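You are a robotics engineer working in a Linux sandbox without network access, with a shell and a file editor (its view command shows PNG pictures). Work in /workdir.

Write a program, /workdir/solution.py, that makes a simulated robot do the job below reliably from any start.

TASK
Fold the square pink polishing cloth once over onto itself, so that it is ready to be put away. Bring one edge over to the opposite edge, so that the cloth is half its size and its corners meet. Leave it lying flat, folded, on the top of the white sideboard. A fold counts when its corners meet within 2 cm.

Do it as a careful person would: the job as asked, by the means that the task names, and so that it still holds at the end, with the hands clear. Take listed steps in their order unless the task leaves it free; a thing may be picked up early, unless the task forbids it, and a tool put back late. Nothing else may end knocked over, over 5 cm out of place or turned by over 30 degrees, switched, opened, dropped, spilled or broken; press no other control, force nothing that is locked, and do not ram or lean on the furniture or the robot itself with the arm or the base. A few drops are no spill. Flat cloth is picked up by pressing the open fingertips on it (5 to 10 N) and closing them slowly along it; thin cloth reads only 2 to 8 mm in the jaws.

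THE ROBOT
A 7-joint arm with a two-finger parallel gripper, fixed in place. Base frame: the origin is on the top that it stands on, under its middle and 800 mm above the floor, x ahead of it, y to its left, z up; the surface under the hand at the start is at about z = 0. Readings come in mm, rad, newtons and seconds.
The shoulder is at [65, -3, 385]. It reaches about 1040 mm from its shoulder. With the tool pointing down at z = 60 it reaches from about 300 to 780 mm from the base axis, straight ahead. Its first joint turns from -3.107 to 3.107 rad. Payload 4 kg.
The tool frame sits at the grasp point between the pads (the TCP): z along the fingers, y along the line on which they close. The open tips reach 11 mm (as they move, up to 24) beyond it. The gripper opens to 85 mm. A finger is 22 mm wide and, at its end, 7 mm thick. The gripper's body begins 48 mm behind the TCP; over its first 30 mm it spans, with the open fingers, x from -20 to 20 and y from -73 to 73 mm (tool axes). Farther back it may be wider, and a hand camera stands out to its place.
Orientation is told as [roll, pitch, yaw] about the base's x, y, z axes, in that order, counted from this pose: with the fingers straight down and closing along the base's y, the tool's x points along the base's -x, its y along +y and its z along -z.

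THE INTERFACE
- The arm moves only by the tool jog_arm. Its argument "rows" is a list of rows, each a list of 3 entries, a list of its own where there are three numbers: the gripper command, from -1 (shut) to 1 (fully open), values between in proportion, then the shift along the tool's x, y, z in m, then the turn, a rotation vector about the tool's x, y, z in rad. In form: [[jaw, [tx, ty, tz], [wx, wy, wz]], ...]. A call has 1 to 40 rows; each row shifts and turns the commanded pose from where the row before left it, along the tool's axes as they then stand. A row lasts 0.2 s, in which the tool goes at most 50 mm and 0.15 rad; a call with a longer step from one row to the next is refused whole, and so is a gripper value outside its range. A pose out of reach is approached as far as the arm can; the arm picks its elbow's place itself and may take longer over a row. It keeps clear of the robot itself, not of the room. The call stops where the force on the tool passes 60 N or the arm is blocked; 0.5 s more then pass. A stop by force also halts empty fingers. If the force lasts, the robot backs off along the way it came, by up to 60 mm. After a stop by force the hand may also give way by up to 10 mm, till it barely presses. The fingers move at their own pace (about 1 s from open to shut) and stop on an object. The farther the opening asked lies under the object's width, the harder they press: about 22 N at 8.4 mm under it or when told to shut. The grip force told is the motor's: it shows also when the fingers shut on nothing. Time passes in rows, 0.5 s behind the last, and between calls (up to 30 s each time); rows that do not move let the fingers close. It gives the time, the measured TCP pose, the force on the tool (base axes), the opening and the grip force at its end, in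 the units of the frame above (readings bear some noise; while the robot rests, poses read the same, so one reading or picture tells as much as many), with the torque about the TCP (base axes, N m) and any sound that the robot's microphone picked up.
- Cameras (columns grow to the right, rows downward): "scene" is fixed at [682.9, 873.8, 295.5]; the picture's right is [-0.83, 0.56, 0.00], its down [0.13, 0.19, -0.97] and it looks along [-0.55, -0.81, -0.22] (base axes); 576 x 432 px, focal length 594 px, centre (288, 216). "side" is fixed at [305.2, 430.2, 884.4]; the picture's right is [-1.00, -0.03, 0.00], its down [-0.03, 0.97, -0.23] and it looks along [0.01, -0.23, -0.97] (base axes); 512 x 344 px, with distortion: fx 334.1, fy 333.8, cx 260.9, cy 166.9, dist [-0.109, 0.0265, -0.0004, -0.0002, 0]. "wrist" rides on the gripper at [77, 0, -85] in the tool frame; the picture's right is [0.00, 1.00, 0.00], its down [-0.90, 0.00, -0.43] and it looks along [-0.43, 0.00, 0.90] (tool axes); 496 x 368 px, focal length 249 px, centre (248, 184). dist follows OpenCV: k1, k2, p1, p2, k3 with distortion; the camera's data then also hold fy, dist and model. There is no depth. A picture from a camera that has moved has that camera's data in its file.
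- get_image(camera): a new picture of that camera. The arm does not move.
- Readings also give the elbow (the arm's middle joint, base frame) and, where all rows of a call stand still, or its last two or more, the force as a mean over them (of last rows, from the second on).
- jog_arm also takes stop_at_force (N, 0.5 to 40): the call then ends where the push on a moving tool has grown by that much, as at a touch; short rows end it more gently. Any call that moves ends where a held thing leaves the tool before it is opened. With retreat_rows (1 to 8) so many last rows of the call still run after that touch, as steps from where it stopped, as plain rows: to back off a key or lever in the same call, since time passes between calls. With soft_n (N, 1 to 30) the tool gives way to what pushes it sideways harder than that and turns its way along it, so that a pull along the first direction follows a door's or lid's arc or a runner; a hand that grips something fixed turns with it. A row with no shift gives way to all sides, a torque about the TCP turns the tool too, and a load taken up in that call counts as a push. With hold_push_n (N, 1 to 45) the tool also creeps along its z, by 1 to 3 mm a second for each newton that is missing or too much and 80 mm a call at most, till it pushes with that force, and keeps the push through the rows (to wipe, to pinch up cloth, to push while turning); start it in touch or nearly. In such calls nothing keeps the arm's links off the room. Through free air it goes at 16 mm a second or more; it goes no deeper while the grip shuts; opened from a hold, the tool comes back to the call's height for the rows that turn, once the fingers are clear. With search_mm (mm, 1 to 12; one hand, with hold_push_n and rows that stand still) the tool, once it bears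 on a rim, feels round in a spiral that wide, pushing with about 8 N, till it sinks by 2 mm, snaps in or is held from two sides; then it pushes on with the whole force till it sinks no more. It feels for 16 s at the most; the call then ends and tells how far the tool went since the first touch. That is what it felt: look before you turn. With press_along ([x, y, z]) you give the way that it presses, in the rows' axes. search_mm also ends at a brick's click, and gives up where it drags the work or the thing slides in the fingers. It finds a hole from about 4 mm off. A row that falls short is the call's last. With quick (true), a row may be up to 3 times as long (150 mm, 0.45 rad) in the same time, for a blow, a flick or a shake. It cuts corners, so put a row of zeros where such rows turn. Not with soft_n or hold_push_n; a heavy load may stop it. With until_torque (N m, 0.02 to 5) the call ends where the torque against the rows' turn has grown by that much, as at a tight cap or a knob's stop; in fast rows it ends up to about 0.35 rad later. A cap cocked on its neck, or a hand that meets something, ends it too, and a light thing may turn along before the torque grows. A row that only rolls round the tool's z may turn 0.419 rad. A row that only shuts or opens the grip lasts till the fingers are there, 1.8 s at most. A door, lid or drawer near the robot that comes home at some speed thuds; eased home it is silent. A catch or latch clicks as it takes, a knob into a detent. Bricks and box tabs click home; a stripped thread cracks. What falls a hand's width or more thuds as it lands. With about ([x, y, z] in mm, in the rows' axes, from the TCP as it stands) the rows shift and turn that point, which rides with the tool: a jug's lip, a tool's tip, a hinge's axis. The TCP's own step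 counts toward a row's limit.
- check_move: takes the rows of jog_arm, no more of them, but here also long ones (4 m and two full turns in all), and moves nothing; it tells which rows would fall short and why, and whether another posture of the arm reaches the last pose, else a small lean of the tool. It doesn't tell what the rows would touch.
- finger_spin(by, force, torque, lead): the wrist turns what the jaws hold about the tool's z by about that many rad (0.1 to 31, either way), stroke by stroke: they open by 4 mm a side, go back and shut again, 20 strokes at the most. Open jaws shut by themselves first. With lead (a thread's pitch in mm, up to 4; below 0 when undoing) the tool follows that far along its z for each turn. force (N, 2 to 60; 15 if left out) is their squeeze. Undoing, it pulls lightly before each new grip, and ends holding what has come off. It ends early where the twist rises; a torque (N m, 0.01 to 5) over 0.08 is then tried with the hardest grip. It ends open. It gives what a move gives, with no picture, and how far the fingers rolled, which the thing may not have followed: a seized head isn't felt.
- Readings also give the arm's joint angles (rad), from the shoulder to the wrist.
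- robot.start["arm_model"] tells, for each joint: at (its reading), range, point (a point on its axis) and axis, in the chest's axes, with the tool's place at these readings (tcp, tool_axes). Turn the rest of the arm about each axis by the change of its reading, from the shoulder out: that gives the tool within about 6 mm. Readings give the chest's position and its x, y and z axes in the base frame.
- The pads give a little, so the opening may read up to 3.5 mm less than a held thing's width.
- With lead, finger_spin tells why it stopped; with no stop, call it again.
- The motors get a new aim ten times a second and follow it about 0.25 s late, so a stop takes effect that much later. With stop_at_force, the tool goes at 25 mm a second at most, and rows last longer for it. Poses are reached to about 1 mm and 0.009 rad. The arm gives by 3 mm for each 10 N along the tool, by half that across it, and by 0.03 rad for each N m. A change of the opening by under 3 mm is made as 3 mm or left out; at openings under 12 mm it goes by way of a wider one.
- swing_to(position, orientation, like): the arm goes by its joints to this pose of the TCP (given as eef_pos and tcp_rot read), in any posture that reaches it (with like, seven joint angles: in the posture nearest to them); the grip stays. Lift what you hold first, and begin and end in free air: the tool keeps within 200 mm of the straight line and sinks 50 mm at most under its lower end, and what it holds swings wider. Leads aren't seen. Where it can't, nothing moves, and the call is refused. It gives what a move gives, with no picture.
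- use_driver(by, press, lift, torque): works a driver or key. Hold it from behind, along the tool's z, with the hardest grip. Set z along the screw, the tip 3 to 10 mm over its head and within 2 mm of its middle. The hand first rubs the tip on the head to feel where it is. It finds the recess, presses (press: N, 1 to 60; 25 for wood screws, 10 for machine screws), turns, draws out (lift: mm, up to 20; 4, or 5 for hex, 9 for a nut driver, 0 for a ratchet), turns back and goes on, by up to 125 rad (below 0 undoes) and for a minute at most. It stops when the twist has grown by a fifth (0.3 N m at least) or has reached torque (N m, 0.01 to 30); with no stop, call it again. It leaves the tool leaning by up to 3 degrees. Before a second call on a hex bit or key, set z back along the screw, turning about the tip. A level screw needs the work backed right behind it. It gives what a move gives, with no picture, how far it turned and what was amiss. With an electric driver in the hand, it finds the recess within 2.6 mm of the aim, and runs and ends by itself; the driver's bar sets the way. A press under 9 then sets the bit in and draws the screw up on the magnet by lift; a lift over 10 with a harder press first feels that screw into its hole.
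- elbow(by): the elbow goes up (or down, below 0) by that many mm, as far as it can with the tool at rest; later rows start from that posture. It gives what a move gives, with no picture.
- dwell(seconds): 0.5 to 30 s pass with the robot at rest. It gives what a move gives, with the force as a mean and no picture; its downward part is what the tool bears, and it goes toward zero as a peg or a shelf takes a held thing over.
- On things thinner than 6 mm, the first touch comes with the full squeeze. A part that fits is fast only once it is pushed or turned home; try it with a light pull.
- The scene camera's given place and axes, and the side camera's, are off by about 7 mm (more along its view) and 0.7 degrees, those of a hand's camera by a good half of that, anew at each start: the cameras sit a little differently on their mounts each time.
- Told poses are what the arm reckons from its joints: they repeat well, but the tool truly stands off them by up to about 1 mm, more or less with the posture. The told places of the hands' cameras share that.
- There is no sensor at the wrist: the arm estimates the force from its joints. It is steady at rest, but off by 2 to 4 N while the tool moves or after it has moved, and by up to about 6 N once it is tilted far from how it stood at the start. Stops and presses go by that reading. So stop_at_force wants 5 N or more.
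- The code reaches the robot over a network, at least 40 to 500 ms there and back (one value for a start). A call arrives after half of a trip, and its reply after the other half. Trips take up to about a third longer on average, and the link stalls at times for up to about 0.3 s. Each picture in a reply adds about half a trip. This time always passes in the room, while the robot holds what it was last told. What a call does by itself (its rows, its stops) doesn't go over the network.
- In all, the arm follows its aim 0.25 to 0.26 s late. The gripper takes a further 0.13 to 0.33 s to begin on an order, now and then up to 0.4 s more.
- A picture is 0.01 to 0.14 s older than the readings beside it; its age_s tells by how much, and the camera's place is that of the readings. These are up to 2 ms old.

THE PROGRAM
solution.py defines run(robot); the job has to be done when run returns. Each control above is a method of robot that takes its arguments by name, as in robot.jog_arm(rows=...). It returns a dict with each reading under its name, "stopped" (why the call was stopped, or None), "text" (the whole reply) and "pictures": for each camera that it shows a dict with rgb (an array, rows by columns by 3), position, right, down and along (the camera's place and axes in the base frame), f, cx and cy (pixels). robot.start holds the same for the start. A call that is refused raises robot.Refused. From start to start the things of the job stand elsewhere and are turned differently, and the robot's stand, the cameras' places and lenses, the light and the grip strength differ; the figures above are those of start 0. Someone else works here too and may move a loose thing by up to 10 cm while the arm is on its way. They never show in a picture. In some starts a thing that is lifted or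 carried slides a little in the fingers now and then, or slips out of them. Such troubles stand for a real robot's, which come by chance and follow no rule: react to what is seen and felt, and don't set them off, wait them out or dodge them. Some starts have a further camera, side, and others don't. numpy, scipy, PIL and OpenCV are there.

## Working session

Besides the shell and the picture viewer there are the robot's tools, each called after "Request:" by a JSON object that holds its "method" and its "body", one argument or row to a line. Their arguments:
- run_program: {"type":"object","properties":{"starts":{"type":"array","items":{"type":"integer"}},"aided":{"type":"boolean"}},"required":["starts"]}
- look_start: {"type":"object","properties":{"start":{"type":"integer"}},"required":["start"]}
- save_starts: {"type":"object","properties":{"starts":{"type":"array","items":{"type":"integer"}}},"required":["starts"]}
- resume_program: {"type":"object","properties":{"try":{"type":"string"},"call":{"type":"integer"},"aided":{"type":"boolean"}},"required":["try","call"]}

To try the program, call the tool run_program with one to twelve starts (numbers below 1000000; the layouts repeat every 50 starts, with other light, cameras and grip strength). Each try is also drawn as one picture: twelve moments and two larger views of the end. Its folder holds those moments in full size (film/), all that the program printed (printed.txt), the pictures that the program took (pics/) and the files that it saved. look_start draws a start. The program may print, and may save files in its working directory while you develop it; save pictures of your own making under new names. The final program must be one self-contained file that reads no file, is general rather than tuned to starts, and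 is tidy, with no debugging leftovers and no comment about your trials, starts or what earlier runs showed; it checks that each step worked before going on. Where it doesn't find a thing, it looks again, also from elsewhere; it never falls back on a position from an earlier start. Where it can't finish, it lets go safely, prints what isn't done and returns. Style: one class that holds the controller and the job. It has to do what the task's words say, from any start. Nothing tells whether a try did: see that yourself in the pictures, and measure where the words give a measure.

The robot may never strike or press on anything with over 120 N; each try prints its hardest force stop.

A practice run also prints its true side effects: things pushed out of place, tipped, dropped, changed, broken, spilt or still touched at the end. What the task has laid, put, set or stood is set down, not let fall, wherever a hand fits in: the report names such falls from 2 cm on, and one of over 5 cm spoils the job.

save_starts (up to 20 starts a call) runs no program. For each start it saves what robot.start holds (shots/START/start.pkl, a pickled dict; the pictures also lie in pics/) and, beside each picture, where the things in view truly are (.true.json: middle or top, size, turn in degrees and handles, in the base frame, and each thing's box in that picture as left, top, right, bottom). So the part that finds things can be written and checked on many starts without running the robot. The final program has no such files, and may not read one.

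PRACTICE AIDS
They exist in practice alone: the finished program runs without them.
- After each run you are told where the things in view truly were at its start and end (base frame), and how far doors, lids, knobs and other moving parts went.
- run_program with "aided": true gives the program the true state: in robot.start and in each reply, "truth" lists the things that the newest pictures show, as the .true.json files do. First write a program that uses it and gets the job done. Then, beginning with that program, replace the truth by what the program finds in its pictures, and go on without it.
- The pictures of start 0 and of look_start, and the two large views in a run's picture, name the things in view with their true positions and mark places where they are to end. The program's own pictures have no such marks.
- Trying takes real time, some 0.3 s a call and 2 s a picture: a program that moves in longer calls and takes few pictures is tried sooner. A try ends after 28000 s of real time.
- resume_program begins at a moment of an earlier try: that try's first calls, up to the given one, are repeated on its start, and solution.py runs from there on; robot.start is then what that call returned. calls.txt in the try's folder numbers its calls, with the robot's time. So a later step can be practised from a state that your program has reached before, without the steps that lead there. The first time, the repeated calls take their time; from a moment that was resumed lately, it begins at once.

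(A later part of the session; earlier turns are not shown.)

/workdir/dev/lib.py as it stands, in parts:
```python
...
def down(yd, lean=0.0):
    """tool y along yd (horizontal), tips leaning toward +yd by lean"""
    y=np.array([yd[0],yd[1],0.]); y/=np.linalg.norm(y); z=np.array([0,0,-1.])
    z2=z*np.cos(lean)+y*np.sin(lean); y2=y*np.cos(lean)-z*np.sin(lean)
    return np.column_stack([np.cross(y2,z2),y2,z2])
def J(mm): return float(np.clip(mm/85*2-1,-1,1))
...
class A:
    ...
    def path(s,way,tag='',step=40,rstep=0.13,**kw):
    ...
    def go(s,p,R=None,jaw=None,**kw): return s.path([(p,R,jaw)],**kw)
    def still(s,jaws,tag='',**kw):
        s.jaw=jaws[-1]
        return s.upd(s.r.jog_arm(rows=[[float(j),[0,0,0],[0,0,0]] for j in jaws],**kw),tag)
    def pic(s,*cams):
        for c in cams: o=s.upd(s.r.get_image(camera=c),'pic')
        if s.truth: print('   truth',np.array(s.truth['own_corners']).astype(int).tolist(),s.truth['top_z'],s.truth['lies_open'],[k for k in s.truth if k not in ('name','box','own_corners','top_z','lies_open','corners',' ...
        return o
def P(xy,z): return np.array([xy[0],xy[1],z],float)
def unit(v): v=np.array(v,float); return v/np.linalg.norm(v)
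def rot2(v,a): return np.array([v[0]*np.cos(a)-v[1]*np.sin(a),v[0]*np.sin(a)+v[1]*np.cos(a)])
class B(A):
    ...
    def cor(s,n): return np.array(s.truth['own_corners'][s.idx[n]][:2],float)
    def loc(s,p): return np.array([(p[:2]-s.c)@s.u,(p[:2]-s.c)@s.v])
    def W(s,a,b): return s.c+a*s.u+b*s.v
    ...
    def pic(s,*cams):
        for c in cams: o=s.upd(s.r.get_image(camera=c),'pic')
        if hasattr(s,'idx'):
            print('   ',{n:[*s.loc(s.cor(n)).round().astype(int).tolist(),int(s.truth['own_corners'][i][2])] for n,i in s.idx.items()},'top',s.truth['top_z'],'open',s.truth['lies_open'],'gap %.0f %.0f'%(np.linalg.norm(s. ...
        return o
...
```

```bash
cd /workdir; for d in runs/010_start15 runs/010_start11; do echo $d; grep -vE "^    \{" $d/log.txt | sed -E 's/ F \[.*//' | paste - - | cut -c1-190; done; grep -E "^(c|b) " -A1 runs/010_start9/log.txt | grep elbow | head -8
```

```text
runs/010_start15
start t 0.0 p [432.2, 259.8, 251.8] rot [0.0, 0.0, 0.0]	      elbow v -132 z 748 [0.379, 0.536, -0.337, 1.707, 0.211, 0.932, 2.344]
swing t 3.2 p [376.7, 330.0, 200.0] rot [0.0, 0.003, -0.785]	      elbow v -47 z 733 [0.787, 0.597, -0.021, 1.765, 0.01, 0.78, 1.545]
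 t 5.4 p [402.1, 277.0, 27.1] rot [0.0, -0.005, -0.785]	      elbow v -85 z 634 [0.674, 0.937, -0.01, 1.878, 0.042, 0.328, 1.637]
 t 6.4 p [402.1, 277.4, 26.8] rot [0.002, -0.005, -0.785]	      elbow v -85 z 634 [0.674, 0.937, -0.01, 1.878, 0.042, 0.325, 1.637]
 t 8.0 p [402.8, 278.4, 17.3] rot [0.002, -0.005, -0.785]	      elbow v -86 z 626 [0.674, 0.96, -0.012, 1.869, 0.047, 0.311, 1.632]
drag t 9.9 p [391.4, 343.9, 17.2] rot [0.0, 0.0, -0.815]	      elbow v -44 z 615 [0.798, 0.993, -0.005, 1.738, 0.009, 0.41, 1.518]
 t 10.9 p [389.6, 344.8, 78.2] rot [0.0, 0.002, -0.824]	      elbow v -45 z 659 [0.794, 0.86, -0.016, 1.754, 0.017, 0.527, 1.499]
above t 12.7 p [306.3, 257.5, 35.8] rot [-0.004, 0.002, -0.78]	      elbow v -46 z 658 [0.792, 0.866, -0.014, 2.157, 0.072, 0.122, 1.489]
 t 13.7 p [306.3, 257.7, 36.1] rot [-0.004, 0.002, -0.78]	      elbow v -46 z 658 [0.792, 0.864, -0.014, 2.157, 0.072, 0.122, 1.489]
touch t 15.3 p [306.9, 258.2, 24.9] rot [-0.002, 0.002, -0.78]	      elbow v -45 z 647 [0.794, 0.897, -0.012, 2.152, 0.075, 0.094, 1.485]
close t 23.3 p [307.3, 258.5, 25.4] rot [0.0, 0.002, -0.78]	      elbow v -45 z 648 [0.794, 0.897, -0.012, 2.152, 0.08, 0.094, 1.48]
c t 26.7 p [372.2, 326.1, 29.8] rot [-0.702, -0.004, -0.78]	      elbow v -50 z 470 [0.778, 1.368, -0.059, 0.909, 0.045, 1.566, 1.531]
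b t 33.4 p [290.7, 251.9, 40.3] rot [0.351, -0.009, -0.755]	      elbow v -221 z 556 [0.319, 1.162, -0.714, 2.519, -0.693, -0.965, 2.412]
runs/010_start11
start t 0.0 p [426.8, 163.5, 202.8] rot [0.0, -0.002, 0.002]	      elbow v -171 z 749 [0.159, 0.531, -0.36, 1.944, 0.278, 0.712, 2.459]
swing t 3.8 p [341.5, 365.7, 200.1] rot [0.0, -0.002, -0.78]	      elbow v -22 z 731 [0.892, 0.604, -0.033, 1.751, 0.028, 0.787, 1.424]
 t 6.0 p [401.8, 348.9, 26.7] rot [0.0, 0.0, -0.789]	      elbow v -52 z 618 [0.775, 0.983, -0.028, 1.702, 0.054, 0.459, 1.515]
 t 7.1 p [401.4, 348.3, 26.8] rot [0.0, 0.0, -0.789]	      elbow v -51 z 619 [0.775, 0.983, -0.028, 1.705, 0.054, 0.456, 1.513]
 t 8.7 p [402.0, 349.0, 17.8] rot [0.0, 0.0, -0.789]	      elbow v -52 z 611 [0.775, 1.004, -0.028, 1.698, 0.058, 0.442, 1.511]
drag t 13.4 p [355.5, 380.1, 17.4] rot [0.0, 0.003, -2.381]	      elbow v 61 z 607 [1.098, 1.009, 0.295, 1.737, -0.56, 0.476, 0.332]
 t 14.5 p [354.6, 378.9, 78.0] rot [0.0, 0.003, -2.379]	      elbow v 64 z 650 [1.134, 0.883, 0.353, 1.756, -0.501, 0.59, 0.286]
above t 18.3 p [272.4, 291.0, 35.9] rot [-0.005, 0.003, -0.766]	      elbow v -6 z 657 [0.913, 0.867, -0.028, 2.143, 0.127, 0.136, 1.318]
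 t 19.4 p [272.4, 290.8, 36.0] rot [-0.004, 0.003, -0.768]	      elbow v -6 z 657 [0.913, 0.867, -0.028, 2.145, 0.127, 0.134, 1.318]
touch t 21.1 p [272.5, 291.5, 24.9] rot [-0.004, 0.003, -0.768]	      elbow v -4 z 647 [0.918, 0.899, -0.023, 2.138, 0.131, 0.108, 1.312]
close t 29.2 p [273.3, 293.0, 25.2] rot [0.01, 0.003, -0.757]	      elbow v -3 z 647 [0.922, 0.897, -0.019, 2.147, 0.136, 0.087, 1.314]
c t 32.8 p [337.4, 358.0, 27.7] rot [-0.711, 0.0, -0.765]	      elbow v -31 z 462 [0.826, 1.388, -0.136, 0.883, 0.072, 1.583, 1.45]
b t 36.9 p [323.2, 348.5, 32.5] rot [-0.59, -0.009, -0.759]	      elbow v -196 z 355 [0.436, 1.656, -1.358, 1.141, 1.157, 1.775, 0.801]
      elbow v -60 z 455 [0.757, 1.405, -0.103, 0.815, 0.073, 1.625, 1.51]
      elbow v -52 z 611 [0.771, 1.005, -0.079, 2.531, -0.117, -0.742, 1.646]
      elbow v -32 z 414 [0.822, 1.499, 0.093, 0.719, -0.091, 1.801, 1.599]
      elbow v -112 z 619 [0.602, 0.986, -0.284, 2.529, -0.361, -0.663, 1.944]
      elbow v -26 z 354 [0.838, 1.642, 0.087, 0.394, -0.007, 2.051, 1.676]
      elbow v -106 z 608 [0.621, 1.012, -0.082, 2.532, 0.009, -0.747, 1.808]
      elbow v -32 z 347 [0.822, 1.66, 0.084, 0.335, -0.023, 2.058, 1.648]
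      elbow v -211 z 576 [0.333, 1.107, -0.461, 2.531, -0.379, -0.833, 2.267]
```

```bash
cd /workdir; cat runs/008_start15/calls.txt | tr '\n' ';'; for d in runs/010_start15 runs/010_start11 runs/010_start19; do grep -E "^    \{" $d/log.txt | tail -1; done
cat > dev/e9.py <<'E'
def run(robot):
    a=B(robot); a.u=unit([0.68,0.733]); a.v=rot2(a.u,np.pi/2); a.c=np.array([402,277.75]); a.idx=dict(nw=2,nf=1,fw=3,ff=0); u=a.u; a.jaw=-1
    a.still([J(30)]*3); a.go(P(a.p,90),down(u)); a.pic('wrist','scene')
    def slide(x0,x1,f,W=0,d=None):
        R=down(u if d is None else d)
        a.path([(P(a.W(x0,0),60),R,J(W)),(P(a.W(x0,0),36),R)]); a.still([J(W)]*2); a.go(P(a.W(x0,0),0),step=4,stop_at_force=5,tag='touch'); z=a.p[2]
        if f>0: a.go(P(a.W(x1,0),z),step=5,hold_push_n=f,tag='slide')
        else: a.go(P(a.W(x0,0),z-f),tag='ease'); a.go(P(a.W(x1,0),z-f),step=5,tag='slide')
        a.go(P(a.p,90)); a.pic('wrist','scene')
    slide(-5,20,4)
    e=a.loc((a.cor('nw')+a.cor('nf'))/2)[0]
    slide(e-20,e+5,-1.0)
    e=a.loc((a.cor('nw')+a.cor('nf'))/2)[0]
    slide(e-20,e+5,-2.0)
    e=a.loc((a.cor('nw')+a.cor('nf'))/2)[0]
    slide(e-20,e+5,-3.5)
E
cat dev/lib.py dev/e9.py > solution.py
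```

```text
1 2.0 s jog_arm;2 3.0 s jog_arm;3 4.6 s jog_arm;4 9.6 s jog_arm;5 9.7 s get_image;6 11.0 s jog_arm;7 11.1 s get_image;8 12.5 s jog_arm;9 12.7 s get_image;10 14.1 s jog_arm;11 14.2 s get_image;12 15.6 s jog_arm;13 15.7 s get_image;14 17.3 s jog_arm;15 17.4 s get_image;16 19.4 s jog_arm;17 19.4 s get_image;18 21.3 s jog_arm;19 21.4 s get_image;20 23.2 s jog_arm;21 25.0 s jog_arm;22 25.2 s get_image;23 25.3 s get_image;    {'nf': [-8, 115, 2], 'nw': [-5, -114, 2], 'fw': [124, -121, 1], 'ff': [128, 121, 1]} top 18.0 open 0.79 gap 130 136
    {'nf': [-14, 113, 3], 'nw': [-9, -117, 2], 'fw': [134, -116, 1], 'ff': [123, 122, 1]} top 16.0 open 0.8 gap 142 137
    {'nf': [-82, 80, 1], 'nw': [12, -112, 2], 'fw': [124, -122, 1], 'ff': [131, 119, 1]} top 24.0 open 0.79 gap 113 217
```

Request:
{"method": "resume_program", "body": {
  "try": "runs/008_start15",
  "call": 15,
  "aided": true
}}

```text
start 15: the program ran to its end; ended at 50 s after 35 calls; force stops 0; side effects: none; picture: runs/011_start15/film.png
truly, at the start (base frame, mm): polishing cloth middle [403.0, 273.0, 1.0], its own corners [[396.0, 448.0, 1.0], [233.0, 274.0, 1.0], [408.0, 107.0, 1.0], [571.0, 282.0, 1.0]], 100% lying open; sideboard top top [370.0, 266.0, 0.0], turned -135.0 degrees; top right findings cabinet drawer middle [664.0, 403.0, 248.0], slid to 0.0 (shut 0.0, open 125.0); second right findings cabinet drawer middle [664.0, 403.0, 175.0], slid to 0.0 (shut 0.0, open 125.0); third right findings cabinet drawer middle [664.0, 403.0, 102.0], slid to 0.0 (shut 0.0, open 125.0); bottom right findings cabinet drawer middle [664.0, 403.0, 29.0], slid to 0.0 (shut 0.0, open 125.0); top third findings cabinet drawer middle [733.0, 472.0, 248.0], slid to 0.0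 (shut 0.0, open 125.0); second third findings cabinet drawer middle [733.0, 472.0, 175.0], slid to 0.0 (shut 0.0, open 125.0); third third findings cabinet drawer middle [733.0, 472.0, 102.0], slid to 0.0 (shut 0.0, open 125.0); bottom third findings cabinet drawer middle [733.0, 472.0, 29.0], slid to 0.0 (shut 0.0, open 125.0); top sideboard drawer middle [324.0, 313.0, -170.0], slid to 0.0 (shut 0.0, open 308.0)
truly, at the end (base frame, mm): polishing cloth middle [430.0, 304.0, 2.0], its own corners [[402.0, 458.0, 1.0], [353.0, 398.0, 2.0], [522.0, 228.0, 3.0], [577.0, 291.0, 1.0]], 67% lying open; sideboard top top [370.0, 266.0, 0.0], turned -135.0 degrees; third right findings cabinet drawer middle [664.0, 403.0, 102.0], slid to 0.0 (shut 0.0, open 125.0); bottom right findings cabinet drawer middle [664.0, 403.0, 29.0], slid to 0.0 (shut 0.0, open 125.0); second right findings cabinet drawer middle [664.0, 403.0, 175.0], slid to 0.0 (shut 0.0, open 125.0); top sideboard drawer middle [324.0, 313.0, -170.0], slid to 0.0 (shut 0.0, open 308.0); top right findings cabinet drawer middle [664.0, 403.0, 248.0], slid to 0.0 (shut 0.0, open 125.0); third third findings cabinet drawer middle [733.0, 472.0, 102.0], slid to 0.0 (shut 0.0, open 125.0); bottom third findings cabinet drawer middle [733.0, 472.0, 29.0], slid to 0.0 (shut 0.0, open 125.0); second third findings cabinet drawer middle [733.0, 472.0, 175.0], slid to 0.0 (shut 0.0, open 125.0); top third findings cabinet drawer middle [733.0, 472.0, 248.0], slid to 0.0 (shut 0.0, open 125.0); third second findings cabinet drawer middle [801.0, 540.0, 102.0], slid to 0.0 (shut 0.0, open 125.0); bottom second findings cabinet drawer middle [801.0, 540.0, 29.0], slid to 0.0 (shut 0.0, open 125.0); second second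 findings cabinet drawer middle [801.0, 540.0, 175.0], slid to 0.0 (shut 0.0, open 125.0)
truly, parts that move: top right findings cabinet drawer slides from 0 (shut) to 125 (open) mm: 0 at the start, 0 to 0 on the way, 0 at the end; second right findings cabinet drawer slides from 0 (shut) to 125 (open) mm: 0 at the start, 0 to 0 on the way, 0 at the end; third right findings cabinet drawer slides from 0 (shut) to 125 (open) mm: 0 at the start, 0 to 0 on the way, 0 at the end; bottom right findings cabinet drawer slides from 0 (shut) to 125 (open) mm: 0 at the start, 0 to 0 on the way, 0 at the end; top third findings cabinet drawer slides from 0 (shut) to 125 (open) mm: 0 at the start, 0 to 0 on the way, 0 at the end; second third findings cabinet drawer slides from 0 (shut) to 125 (open) mm: 0 at the start, 0 to 0 on the way, 0 at the end; third third findings cabinet drawer slides from 0 (shut) to 125 (open) mm: 0 at the start, 0 to 0 on the way, 0 at the end; bottom third findings cabinet drawer slides from 0 (shut) to 125 (open) mm: 0 at the start, 0 to 0 on the way, 0 at the end
```

```bash
cd /workdir; d=$(ls -d runs/011*); echo $d; grep -E "^(    \{|touch|slide|ease)" $d/log.txt | uniq | cut -c1-140; COLS=5 LO=0 python3 dev/mont2.py 011 wrist,scene 300
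```

```text
runs/011_start15
    {'nw': [13, -119, 3], 'nf': [20, 115, 3], 'fw': [105, -119, 1], 'ff': [107, 123, 1]} top 12.0 open 0.7 gap 93 88
touch t 24.8 p [399.1, 274.6, 25.5] rot [-0.002, 0.005, -0.749] F [0.8, 1.5, 2.0] w 0.0 g 24.4 stop stopped in row 5: the force on the tool 
slide t 26.4 p [415.0, 292.2, 25.5] rot [-0.002, 0.005, -0.749] F [1.2, 0.4, 2.7] w 0.0 g 24.3 stop None []
    {'nw': [36, -119, 3], 'nf': [44, 116, 3], 'fw': [129, -119, 1], 'ff': [131, 123, 1]} top 12.0 open 0.7 gap 93 87
touch t 31.3 p [415.5, 292.4, 25.5] rot [-0.005, -0.001, -0.749] F [1.3, 0.6, 2.4] w 0.0 g 25.0 stop stopped in row 5: the force on the tool
ease t 32.1 p [415.8, 293.2, 26.6] rot [-0.005, -0.001, -0.749] F [1.1, 0.1, 1.3] w 0.0 g 24.6 stop None []
slide t 33.7 p [433.2, 310.1, 26.6] rot [-0.005, -0.001, -0.749] F [1.4, -0.1, 0.9] w 0.0 g 25.2 stop None []
    {'nw': [45, -122, 4], 'nf': [55, 118, 2], 'fw': [129, -119, 1], 'ff': [131, 123, 1]} top 10.0 open 0.67 gap 84 76
touch t 38.5 p [422.7, 299.8, 25.4] rot [0.0, -0.002, -0.74] F [0.5, 3.3, 0.5] w 0.0 g 25.1 stop stopped in row 5: the force on the tool cha
ease t 39.3 p [422.3, 299.2, 26.6] rot [-0.002, -0.002, -0.74] F [0.5, 3.4, -1.3] w 0.0 g 25.3 stop None []
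slide t 41.0 p [439.1, 318.7, 27.5] rot [-0.002, -0.002, -0.74] F [-1.9, 1.8, -1.6] w 0.0 g 24.6 stop None []
    {'nw': [45, -122, 3], 'nf': [55, 118, 2], 'fw': [129, -119, 1], 'ff': [132, 123, 1]} top 10.0 open 0.67 gap 84 77
touch t 45.8 p [422.6, 300.0, 25.4] rot [-0.002, -0.002, -0.749] F [1.7, 2.6, 1.8] w 0.0 g 25.0 stop stopped in row 5: the force on the tool
ease t 46.6 p [422.6, 299.8, 28.9] rot [0.0, -0.002, -0.749] F [1.7, 1.4, -0.8] w 0.0 g 25.3 stop None []
slide t 48.2 p [438.7, 318.6, 29.0] rot [-0.002, -0.002, -0.749] F [-0.9, 0.6, -0.5] w 0.0 g 25.1 stop None []
    {'nw': [45, -122, 3], 'nf': [55, 118, 2], 'fw': [129, -119, 1], 'ff': [132, 123, 1]} top 10.0 open 0.67 gap 84 77
```

View /workdir/pics/m.png

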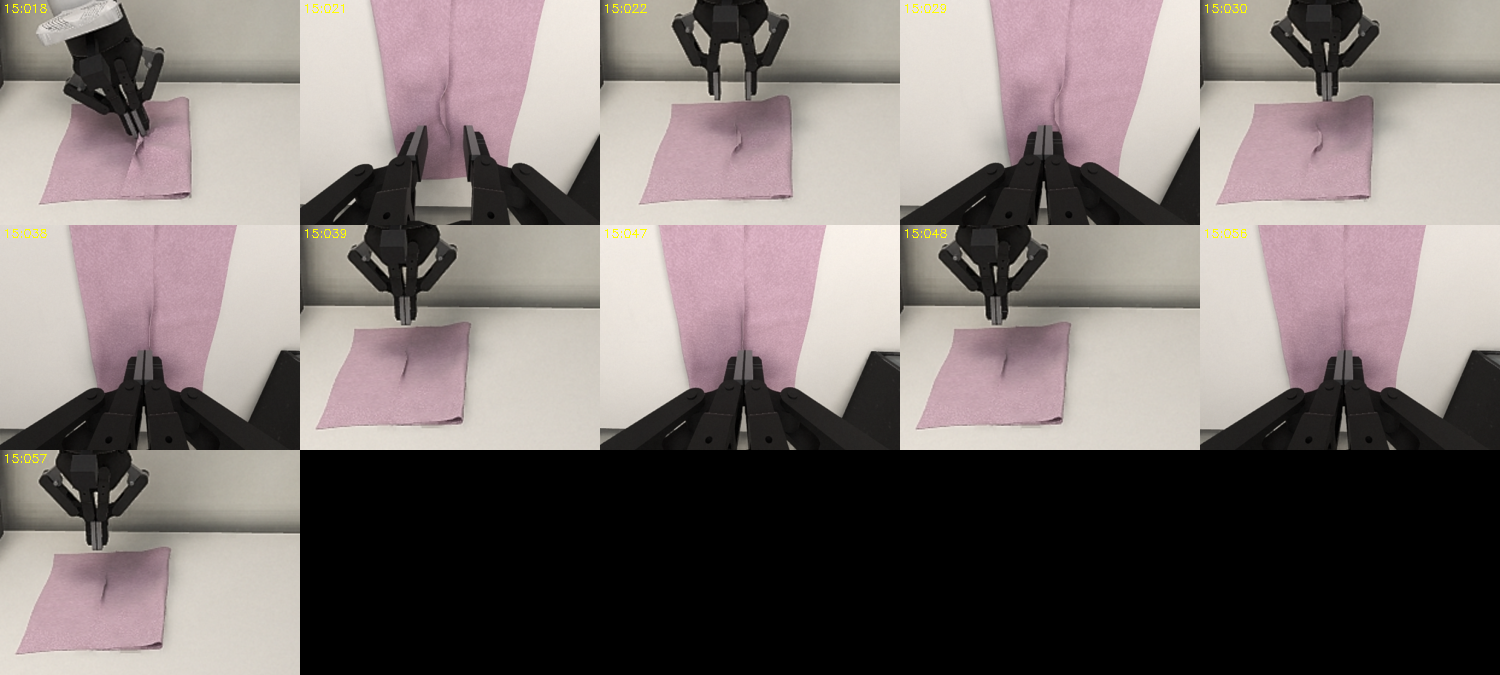

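```bash
cd /workdir; ls; ls dev runs; cat dev/lib.py
```

```text
dev
pics
runs
shots
solution.py
start0
dev:
e1.py
e2.py
e3.py
e4.py
e5.py
e6.py
e7.py
e8.py
e9.py
lib.py
mont.py
mont2.py

runs:
002_start15
003_start15
004_start15
005_start15
006_start11
006_start15
006_start19
007_start15
008_start11
008_start15
008_start19
009_start11
009_start15
009_start19
009_start9
010_start11
010_start15
010_start19
010_start9
011_start15
import numpy as np, cv2, json, time
from scipy.spatial.transform import Rotation as Rot
R0=np.diag([-1.,1,-1])
def rmat(rpy): return Rot.from_euler('xyz',rpy).as_matrix()@R0
def down(yd, lean=0.0):
    """tool y along yd (horizontal), tips leaning toward +yd by lean"""
    y=np.array([yd[0],yd[1],0.]); y/=np.linalg.norm(y); z=np.array([0,0,-1.])
    z2=z*np.cos(lean)+y*np.sin(lean); y2=y*np.cos(lean)-z*np.sin(lean)
    return np.column_stack([np.cross(y2,z2),y2,z2])
def J(mm): return float(np.clip(mm/85*2-1,-1,1))
KEYS={0: [197.7, 374.1, 255.8], 1: [343.1, 300.6, 186.1], 2: [260.0, 480.7, 232.7], 3: [82.9, 419.8, 229.0], 4: [200.7, 514.5, 235.9], 5: [151.6, 521.9, 198.6], 6: [176.7, 513.9, 259.8], 7: [362.6, 72.1, 123.4], 8: [220.5, 521.2, 182.7], 9: [173.9, 451.6, 242.0], 10: [27.6, 443.9, 193.5], 11: [426.8, 163.5, 202.8], 12: [89.5, 466.7, 203.3], 13: [361.7, 72.5, 123.6], 14: [35.5, 462.4, 246.2], 15: [432.2, 259.8, 251.8], 16: [134.7, 525.9, 221.5], 17: [147.3, 469.5, 234.2], 18: [374.0, 42.2, 250.2], 19: [373.0, 47.4, 183.0]}
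def which(robot):
    return min(KEYS,key=lambda k:np.linalg.norm(np.array(KEYS[k])-robot.start['eef_pos']))
_log=open('log.txt','w')
def print(*a):
    _log.write(' '.join(str(x) for x in a)+'\n'); _log.flush()
class A:
    def __init__(s,robot):
        s.r=robot; s.last=robot.start; s.jaw=1.0; s.truth=None; s.upd(robot.start,'start')
    def upd(s,o,tag=''):
        t=o.get('truth')
        if t:
            t=t['things'] if isinstance(t,dict) else t
            for x in t:
                if x['name']=='polishing cloth': s.truth=x
        if 'eef_pos' not in o: return o
        s.last=o; s.p=np.array(o['eef_pos'],float); s.R=rmat(o['tcp_rot'])
        print(tag,'t',o['clock'],'p',o['eef_pos'],'rot',o['tcp_rot'],'F',o['force'],'w',o['width'],'g',o['grasp_force'],'stop',o['stopped'],list(o.get('pictures') or []))
        return o
    def path(s,way,tag='',step=40,rstep=0.13,**kw):
        rows=[];p,R=s.p.copy(),s.R.copy()
        for w in way:
            q,Q=np.array(w[0],float),(R if w[1] is None else w[1]); jaw=w[2] if len(w)>2 and w[2] is not None else s.jaw
            rv=Rot.from_matrix(R.T@Q).as_rotvec()
            n=max(1,int(np.ceil(max(np.linalg.norm(q-p)/step,np.linalg.norm(rv)/rstep)-1e-6)))
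            d=(q-p)/n
            for i in range(n):
                rows.append([s.jaw+(jaw-s.jaw)*(i+1)/n,list(R.T@d/1000),list(rv/n)])
                R=R@Rot.from_rotvec(rv/n).as_matrix()
            p=q; s.jaw=jaw
        for i in range(0,len(rows),40):
            o=s.upd(s.r.jog_arm(rows=[[float(a),[float(x) for x in b],[float(x) for x in c]] for a,b,c in rows[i:i+40]],**kw),tag)
            if o['stopped']: break
        return o
    def go(s,p,R=None,jaw=None,**kw): return s.path([(p,R,jaw)],**kw)
    def still(s,jaws,tag='',**kw):
        s.jaw=jaws[-1]
        return s.upd(s.r.jog_arm(rows=[[float(j),[0,0,0],[0,0,0]] for j in jaws],**kw),tag)
    def pic(s,*cams):
        for c in cams: o=s.upd(s.r.get_image(camera=c),'pic')
        if s.truth: print('   truth',np.array(s.truth['own_corners']).astype(int).tolist(),s.truth['top_z'],s.truth['lies_open'],[k for k in s.truth if k not in ('name','box','own_corners','top_z','lies_open','corners','centre')])
        return o
def P(xy,z): return np.array([xy[0],xy[1],z],float)
def unit(v): v=np.array(v,float); return v/np.linalg.norm(v)
def rot2(v,a): return np.array([v[0]*np.cos(a)-v[1]*np.sin(a),v[0]*np.sin(a)+v[1]*np.cos(a)])
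class B(A):
    def frame(s):
        C=np.array(s.truth['own_corners'])[:,:2]; s.c=C.mean(0)
        o=np.argsort(C@[1,1]); near=sorted(o[:2],key=lambda i:C[i]@[-1,1]); far=sorted(o[2:],key=lambda i:C[i]@[-1,1])
        s.idx=dict(nw=near[0],nf=near[1],fw=far[0],ff=far[1])
        s.u=unit(C[far].mean(0)-C[near].mean(0)); s.v=np.array([-s.u[1],s.u[0]])
    def cor(s,n): return np.array(s.truth['own_corners'][s.idx[n]][:2],float)
    def loc(s,p): return np.array([(p[:2]-s.c)@s.u,(p[:2]-s.c)@s.v])
    def W(s,a,b): return s.c+a*s.u+b*s.v
    def D(s,a,b): return unit(a*s.u+b*s.v)
    def pic(s,*cams):
        for c in cams: o=s.upd(s.r.get_image(camera=c),'pic')
        if hasattr(s,'idx'):
            print('   ',{n:[*s.loc(s.cor(n)).round().astype(int).tolist(),int(s.truth['own_corners'][i][2])] for n,i in s.idx.items()},'top',s.truth['top_z'],'open',s.truth['lies_open'],'gap %.0f %.0f'%(np.linalg.norm(s.cor('nw')-s.cor('fw')),np.linalg.norm(s.cor('nf')-s.cor('ff'))))
        return o
    def look(s,jaw=1.0):
        s.path([(P(s.p,max(s.p[2],90)),None),(P(s.W(0,10),200),down(s.u),jaw)],tag='look'); s.pic('wrist','scene')
    def pinch(s,g,d,W,f=6,n=8,lean=0):
        R=down(d,lean)
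        s.path([(P(g,70),R,J(W)),(P(g,36),R)],tag='above'); s.still([J(W)]*2)
        s.go(P(g,0),R,tag='touch',step=4,stop_at_force=5)
        s.still([J(W)]*3+list(np.linspace(J(W),-1,n))+[-1]*3,tag='close',hold_push_n=f)
        s.z0=s.p[2]
TIP=24.5
def T(xy,z,d,lean=0,jaw=None):
    R=down(d,np.radians(lean)); return (P(xy,z)-R[:,2]*TIP,R,jaw)
class C(B):
    """frame: u = wall -> front"""
    def frame2(s):
        s.frame(); i=s.idx; s.idx=dict(nw=i['fw'],nf=i['nw'],fw=i['ff'],ff=i['nf'])
        s.u,s.v=s.v,-s.u; s.home=s.c+s.u*70; s.c=s.home
    def now(s):
        K={n:s.cor(n) for n in s.idx}; c=sum(K.values())/4
        return c,unit(K['fw']+K['ff']-K['nw']-K['nf'])
    def drag(s):
        c,u=s.now()
        if np.linalg.norm(c-s.home)<28 and u@s.u>0.99: return
        s.path([(P(s.p,70),None),(P(c,70),down(u),J(70)),(P(c,27),None)]); s.still([J(70)]*2); s.go(P(c,0),step=4,stop_at_force=5)
        s.go(P(s.home,s.p[2]),down(s.u),step=10,tag='drag',hold_push_n=5); s.go(P(s.home,80)); s.pic('wrist')
    def grab(s,bite,extra=8,**kw):
        c,u=s.now(); W=bite+extra
        m0=(s.cor('nf')+s.cor('nw'))/2-7.0*u; g=m0+u*(bite-W/2)
        s.pinch(g,u,W,**kw); return g,u
    def gaps(s): return [round(np.linalg.norm(s.cor('nw')-s.cor('fw'))),round(np.linalg.norm(s.cor('nf')-s.cor('ff')))]
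    def zs(s): return [int(s.truth['own_corners'][s.idx[n]][2]) for n in ('nw','nf')]
PATHS=dict(
 a=[(8,12,-20),(30,14,-40),(55,14,-40),(80,14,-40)],
 b=[(6,12,-25),(20,14,-50),(55,14,-50),(80,14,-50)],
 c=[(6,16,-25),(20,22,-55),(55,22,-55),(80,18,-55)],
 d=[(0,10,-25),(0,11,-50),(55,11,-50),(80,11,-50)],
 e=[(15,14,-15),(35,16,-35),(50,16,-52),(80,16,-52)],
)
BULGE={frozenset((1,2)):7.5,frozenset((2,3)):7.5,frozenset((3,0)):1.3,frozenset((0,1)):-5}
class H(C):
    """flip study; edge = own corner pair that is turned toward the robot"""
    def upd(s,o,tag=''):
        o=A.upd(s,o,tag)
        if 'elbow' in o:
            e=o['elbow']; print('      elbow v %.0f z %.0f'%((e[1]-e[0])*.707,e[2]),o['joint angles'])
            if o['stopped'] and 'blocked' in o['stopped']: raise SystemExit('blocked')
        return o
    def setup(s,edge):
        s.frame(); s.u=unit([1,1]); s.v=unit([-1,1]); s.home=s.u*500+s.v*(s.c@s.v+55); s.c=s.home
        q1=np.arctan2(s.home[1],s.home[0]); yaw=-np.pi/4
        s.upd(s.r.swing_to(position=[*map(float,s.home),200.],orientation=[0,0,yaw],like=[q1,0.6,0,1.75,0,0.8,np.pi+yaw-q1]),'swing')
        nf,nw=edge; s.idx=dict(nf=nf,nw=nw,fw=(nw+1)%4,ff=(nw+2)%4); s.bulge=BULGE[frozenset(edge)]
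        s.drag()
    def drag(s,force=False):
        for _ in range(5):
            c,u=s.now(); err=np.arctan2(u[0]*s.u[1]-u[1]*s.u[0],u@s.u)
            if np.linalg.norm(c-s.home)<32 and abs(err)<0.12 and not force: return
            force=False; err=np.clip(err,-1.6,1.6); d0=rot2(s.u,-max(err,0)); d1=rot2(d0,err)
            s.path([(P(s.p,70),None),(P(c,70),down(d0),J(70)),(P(c,27),None)]); s.still([J(70)]*2); s.go(P(c,0),step=4,stop_at_force=5)
            e=s.home+s.u*20
            s.path([(P(e,s.p[2]),down(d1))],step=10,rstep=0.08,tag='drag',hold_push_n=5); s.go(P(e,80)); s.pic('wrist')
    def grab(s,bite,extra=8,**kw):
        c,u=s.now(); W=bite+extra
        m0=(s.cor('nf')+s.cor('nw'))/2-s.bulge*u; g=m0+u*(bite-W/2)
        s.pinch(g,u,W,**kw); return g,u
    def trial(s,name,pa,bite=22,extra=8,n=4,f=6,step=8,rstep=0.13,quick=False):
        s.drag(); g,u=s.grab(bite,extra,n=n,f=f); w=s.last['width']
        s.path([T(g+u*x,h,u,l) for x,h,l in pa],step=step,rstep=rstep,tag='c',**({'quick':True} if quick else {})); s.pic('scene'); G=s.gaps(); Z=s.zs()
        s.path([T(g+u*x,h,u,l) for x,h,l in [(40,22,-20),(0,16,0),(-15,10,20),(-25,6,20)]],step=10,tag='b'); s.still([J(20)]*2); s.go(P(g,80),down(u)); s.pic('scene')
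        ok=sum(x<240-pa[-1][0]-12 for x in G)
        print('RES',name,'bite',bite,'n',n,'w',w,'OK',ok,G,Z,'after',s.truth['top_z'],s.truth['lies_open'])
        return ok
PATHS=dict(
 a=[(8,12,-20),(30,14,-40),(80,14,-40)],
 b=[(6,12,-25),(20,14,-50),(80,14,-50)],
 c=[(6,16,-25),(20,22,-55),(55,22,-55),(80,18,-55)],
 e=[(15,14,-15),(35,16,-35),(50,16,-52),(80,16,-52)],
 f=[(-8,14,0),(0,24,-30),(15,26,-55),(50,22,-55),(80,18,-55)],
 g=[(6,18,-25),(25,28,-60),(55,28,-60),(80,22,-60)],
 h=[(0,20,0),(15,30,-30),(35,30,-55),(55,18,-55),(80,16,-55)],
)
```

```bash
cd /workdir; cat dev/e8.py; echo ------; cat dev/e9.py; echo -----; cat dev/mont2.py; cat shots/15/pics/000_wrist.true.json | head -80
```

```text
def run(robot):
    a=H(robot); k=which(robot)
    a.setup({15:(1,2),11:(2,3),19:(3,0),9:(0,1)}[k])
    for bite,n in ((22,4),(26,8)):
        for name in PATHS: a.trial(name,PATHS[name],bite=bite,n=n)
------
def run(robot):
    a=B(robot); a.u=unit([0.68,0.733]); a.v=rot2(a.u,np.pi/2); a.c=np.array([402,277.75]); a.idx=dict(nw=2,nf=1,fw=3,ff=0); u=a.u; a.jaw=-1
    a.still([J(30)]*3); a.go(P(a.p,90),down(u)); a.pic('wrist','scene')
    def slide(x0,x1,f,W=0,d=None):
        R=down(u if d is None else d)
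        a.path([(P(a.W(x0,0),60),R,J(W)),(P(a.W(x0,0),36),R)]); a.still([J(W)]*2); a.go(P(a.W(x0,0),0),step=4,stop_at_force=5,tag='touch'); z=a.p[2]
        if f>0: a.go(P(a.W(x1,0),z),step=5,hold_push_n=f,tag='slide')
        else: a.go(P(a.W(x0,0),z-f),tag='ease'); a.go(P(a.W(x1,0),z-f),step=5,tag='slide')
        a.go(P(a.p,90)); a.pic('wrist','scene')
    slide(-5,20,4)
    e=a.loc((a.cor('nw')+a.cor('nf'))/2)[0]
    slide(e-20,e+5,-1.0)
    e=a.loc((a.cor('nw')+a.cor('nf'))/2)[0]
    slide(e-20,e+5,-2.0)
    e=a.loc((a.cor('nw')+a.cor('nf'))/2)[0]
    slide(e-20,e+5,-3.5)
-----
import sys,glob,cv2,numpy as np,os,json
# one row per try: crops round the pink area.  mont2.py prefix cams [W]
runs=sorted(sum([glob.glob(f'/workdir/runs/{p}*') for p in sys.argv[1].split(',')],[])); cams=sys.argv[2].split(','); W=int(sys.argv[3]) if len(sys.argv)>3 else 240; H=W*3//4
MAXC=int(os.environ.get('COLS',8)); LO=int(os.environ.get('LO',1)); HI=int(os.environ.get('HI',9999))
rows=[]
for run in runs:
    st=int(run.split('start')[-1].split('_')[0])%50
    cam=json.load(open(sorted(glob.glob(run+'/pics/*scene.json'))[0])) if glob.glob(run+'/pics/*scene.json') else None
    x,y,w,h=0,0,426,417
    if cam and os.path.exists(f'/workdir/shots/{st}'):
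        C=[t for c in ('wrist','side','scene') for t in json.load(open(f'/workdir/shots/{st}/pics/000_{c}.true.json'))['things'] if 'cloth' in t['name']][0]['corners']
        d=np.array(C)-cam['position']; px=np.c_[d@cam['right'],d@cam['down']]/(d@cam['along'])[:,None]*cam['f']+[cam['cx'],cam['cy']]
        x,y=px.min(0); w,h=px.max(0)-px.min(0); w=min(w,426)
    cw=int(w*1.35); ch=cw*3//4; x0=int(np.clip(x+w/2-cw/2,0,576-cw)); y0=int(np.clip(y+h+15-ch,0,432-ch))
    ims=[]
    for f in sorted(glob.glob(run+'/pics/*.png')):
        b=os.path.basename(f)
        if not any(c in b for c in cams) or not LO<=int(b.split('_')[0])<=HI: continue
        im=cv2.imread(f)
        if 'scene' in b: im=im[y0:y0+ch,x0:x0+cw]
        im=cv2.resize(im,(W,H),interpolation=cv2.INTER_AREA if im.shape[1]>W else cv2.INTER_CUBIC); cv2.putText(im,os.path.basename(run)[9:]+':'+b[:3],(3,12),0,0.4,(0,255,255),1); ims.append(im)
    if os.environ.get('LAST'): ims=ims[-int(os.environ['LAST']):]
    for i in range(0,len(ims),MAXC): rows.append(ims[i:i+MAXC])
if os.environ.get('FLAT'):
    al=sum(rows,[]); rows=[al[i:i+MAXC] for i in range(0,len(al),MAXC)]
n=max(map(len,rows))
cv2.imwrite('/workdir/pics/m.png',np.vstack([np.hstack(r+[np.zeros((H,W,3),np.uint8)]*(n-len(r))) for r in rows]))
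{"time_s": 0.0, "things": [{"name": "polishing cloth", "centre": [403.0, 273.0, 1.0], "corners": [[408.0, 107.0, 1.0], [571.0, 282.0, 1.0], [396.0, 448.0, 1.0], [233.0, 274.0, 1.0]], "top_z": 2.0, "own_corners": [[396.0, 448.0, 1.0], [233.0, 274.0, 1.0], [408.0, 107.0, 1.0], [571.0, 282.0, 1.0]], "lies_open": 1.0, "box": [127, 0, 393, 213]}, {"name": "sideboard top", "top": [370.0, 266.0, 0.0], "size": [1340.0, 408.0], "yaw": -135.0}, {"name": "top right findings cabinet drawer", "centre": [664.0, 403.0, 248.0], "handles": [[606.0, 462.0, 263.0]], "moves": "slides", "axis": [-0.71, 0.71, 0.0], "now": 0.0, "shut_open": [0.0, 125.0]}, {"name": "second right findings cabinet drawer", "centre": [664.0, 403.0, 175.0], "handles": [[606.0, 462.0, 190.0]], "moves": "slides", "axis": [-0.71, 0.71, 0.0], "now": 0.0, "shut_open": [0.0, 125.0]}, {"name": "third right findings cabinet drawer", "centre": [664.0, 403.0, 102.0], "handles": [[606.0, 462.0, 117.0]], "moves": "slides", "axis": [-0.71, 0.71, 0.0], "now": 0.0, "shut_open": [0.0, 125.0]}, {"name": "bottom right findings cabinet drawer", "centre": [664.0, 403.0, 29.0], "handles": [[606.0, 462.0, 44.0]], "moves": "slides", "axis": [-0.71, 0.71, 0.0], "now": 0.0, "shut_open": [0.0, 125.0], "box": [375, 236, 398, 260]}, {"name": "top third findings cabinet drawer", "centre": [733.0, 472.0, 248.0], "handles": [[674.0, 530.0, 263.0]], "moves": "slides", "axis": [-0.71, 0.71, 0.0], "now": 0.0, "shut_open": [0.0, 125.0]}, {"name": "second third findings cabinet drawer", "centre": [733.0, 472.0, 175.0], "handles": [[674.0, 530.0, 190.0]], "moves": "slides", "axis": [-0.71, 0.71, 0.0], "now": 0.0, "shut_open": [0.0, 125.0]}, {"name": "third third findings cabinet drawer", "centre": [733.0, 472.0, 102.0], "handles": [[674.0, 530.0, 117.0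]], "moves": "slides", "axis": [-0.71, 0.71, 0.0], "now": 0.0, "shut_open": [0.0, 125.0]}, {"name": "bottom third findings cabinet drawer", "centre": [733.0, 472.0, 29.0], "handles": [[674.0, 530.0, 44.0]], "moves": "slides", "axis": [-0.71, 0.71, 0.0], "now": 0.0, "shut_open": [0.0, 125.0], "box": [405, 271, 430, 291]}, {"name": "top sideboard drawer", "centre": [324.0, 313.0, -170.0], "handles": [[213.0, 423.0, -140.0]], "moves": "slides", "axis": [-0.71, 0.71, 0.0], "now": 0.0, "shut_open": [0.0, 308.0]}]}
```

```bash
cd /workdir; grep -h "RES" runs/010_start*/log.txt; ls runs/008_start15 runs/008_start15/pics | head -60; COLS=6 python3 dev/mont2.py 008_start15 scene 300
```

```text
RES a bite 22 n 4 w 1.9 OK 1 [193, 110] [4, 4] after 10.0 1.0
RES b bite 22 n 4 w 1.6 OK 1 [193, 108] [6, 2] after 21.0 0.92
RES c bite 22 n 4 w 1.9 OK 1 [164, 108] [1, 7] after 23.0 0.8
RES e bite 22 n 4 w 2.5 OK 1 [150, 90] [1, 17] after 23.0 0.65
RES f bite 22 n 4 w 1.9 OK 2 [133, 103] [1, 16] after 28.0 0.69
RES g bite 22 n 4 w 2.5 OK 2 [120, 68] [1, 14] after 25.0 0.58
RES h bite 22 n 4 w 1.9 OK 1 [141, 177] [7, 3] after 22.0 0.61
RES a bite 26 n 8 w 2.5 OK 0 [167, 208] [15, 5] after 23.0 0.58
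RES b bite 26 n 8 w 4.7 OK 0 [155, 178] [1, 5] after 20.0 0.59
RES c bite 26 n 8 w 3.1 OK 2 [144, 125] [9, 36] after 34.0 0.57
RES e bite 26 n 8 w 5.3 OK 0 [210, 215] [4, 1] after 12.0 0.93
RES f bite 26 n 8 w 1.6 OK 0 [223, 229] [1, 1] after 12.0 0.94
RES g bite 26 n 8 w 1.9 OK 0 [222, 225] [1, 2] after 12.0 0.95
RES h bite 26 n 8 w 3.1 OK 0 [226, 217] [1, 16] after 11.0 0.95
runs/008_start15:
calls.txt
film
film.png
log.txt
pics
printed.txt
solution.py

runs/008_start15/pics:
000_scene.json
000_scene.png
000_side.json
000_side.png
000_wrist.json
000_wrist.png
006_wrist.json
006_wrist.png
008_scene.json
008_scene.png
010_scene.json
010_scene.png
012_scene.json
012_scene.png
014_scene.json
014_scene.png
016_scene.json
016_scene.png
018_scene.json
018_scene.png
020_scene.json
020_scene.png
023_wrist.json
023_wrist.png
024_scene.json
024_scene.png
```

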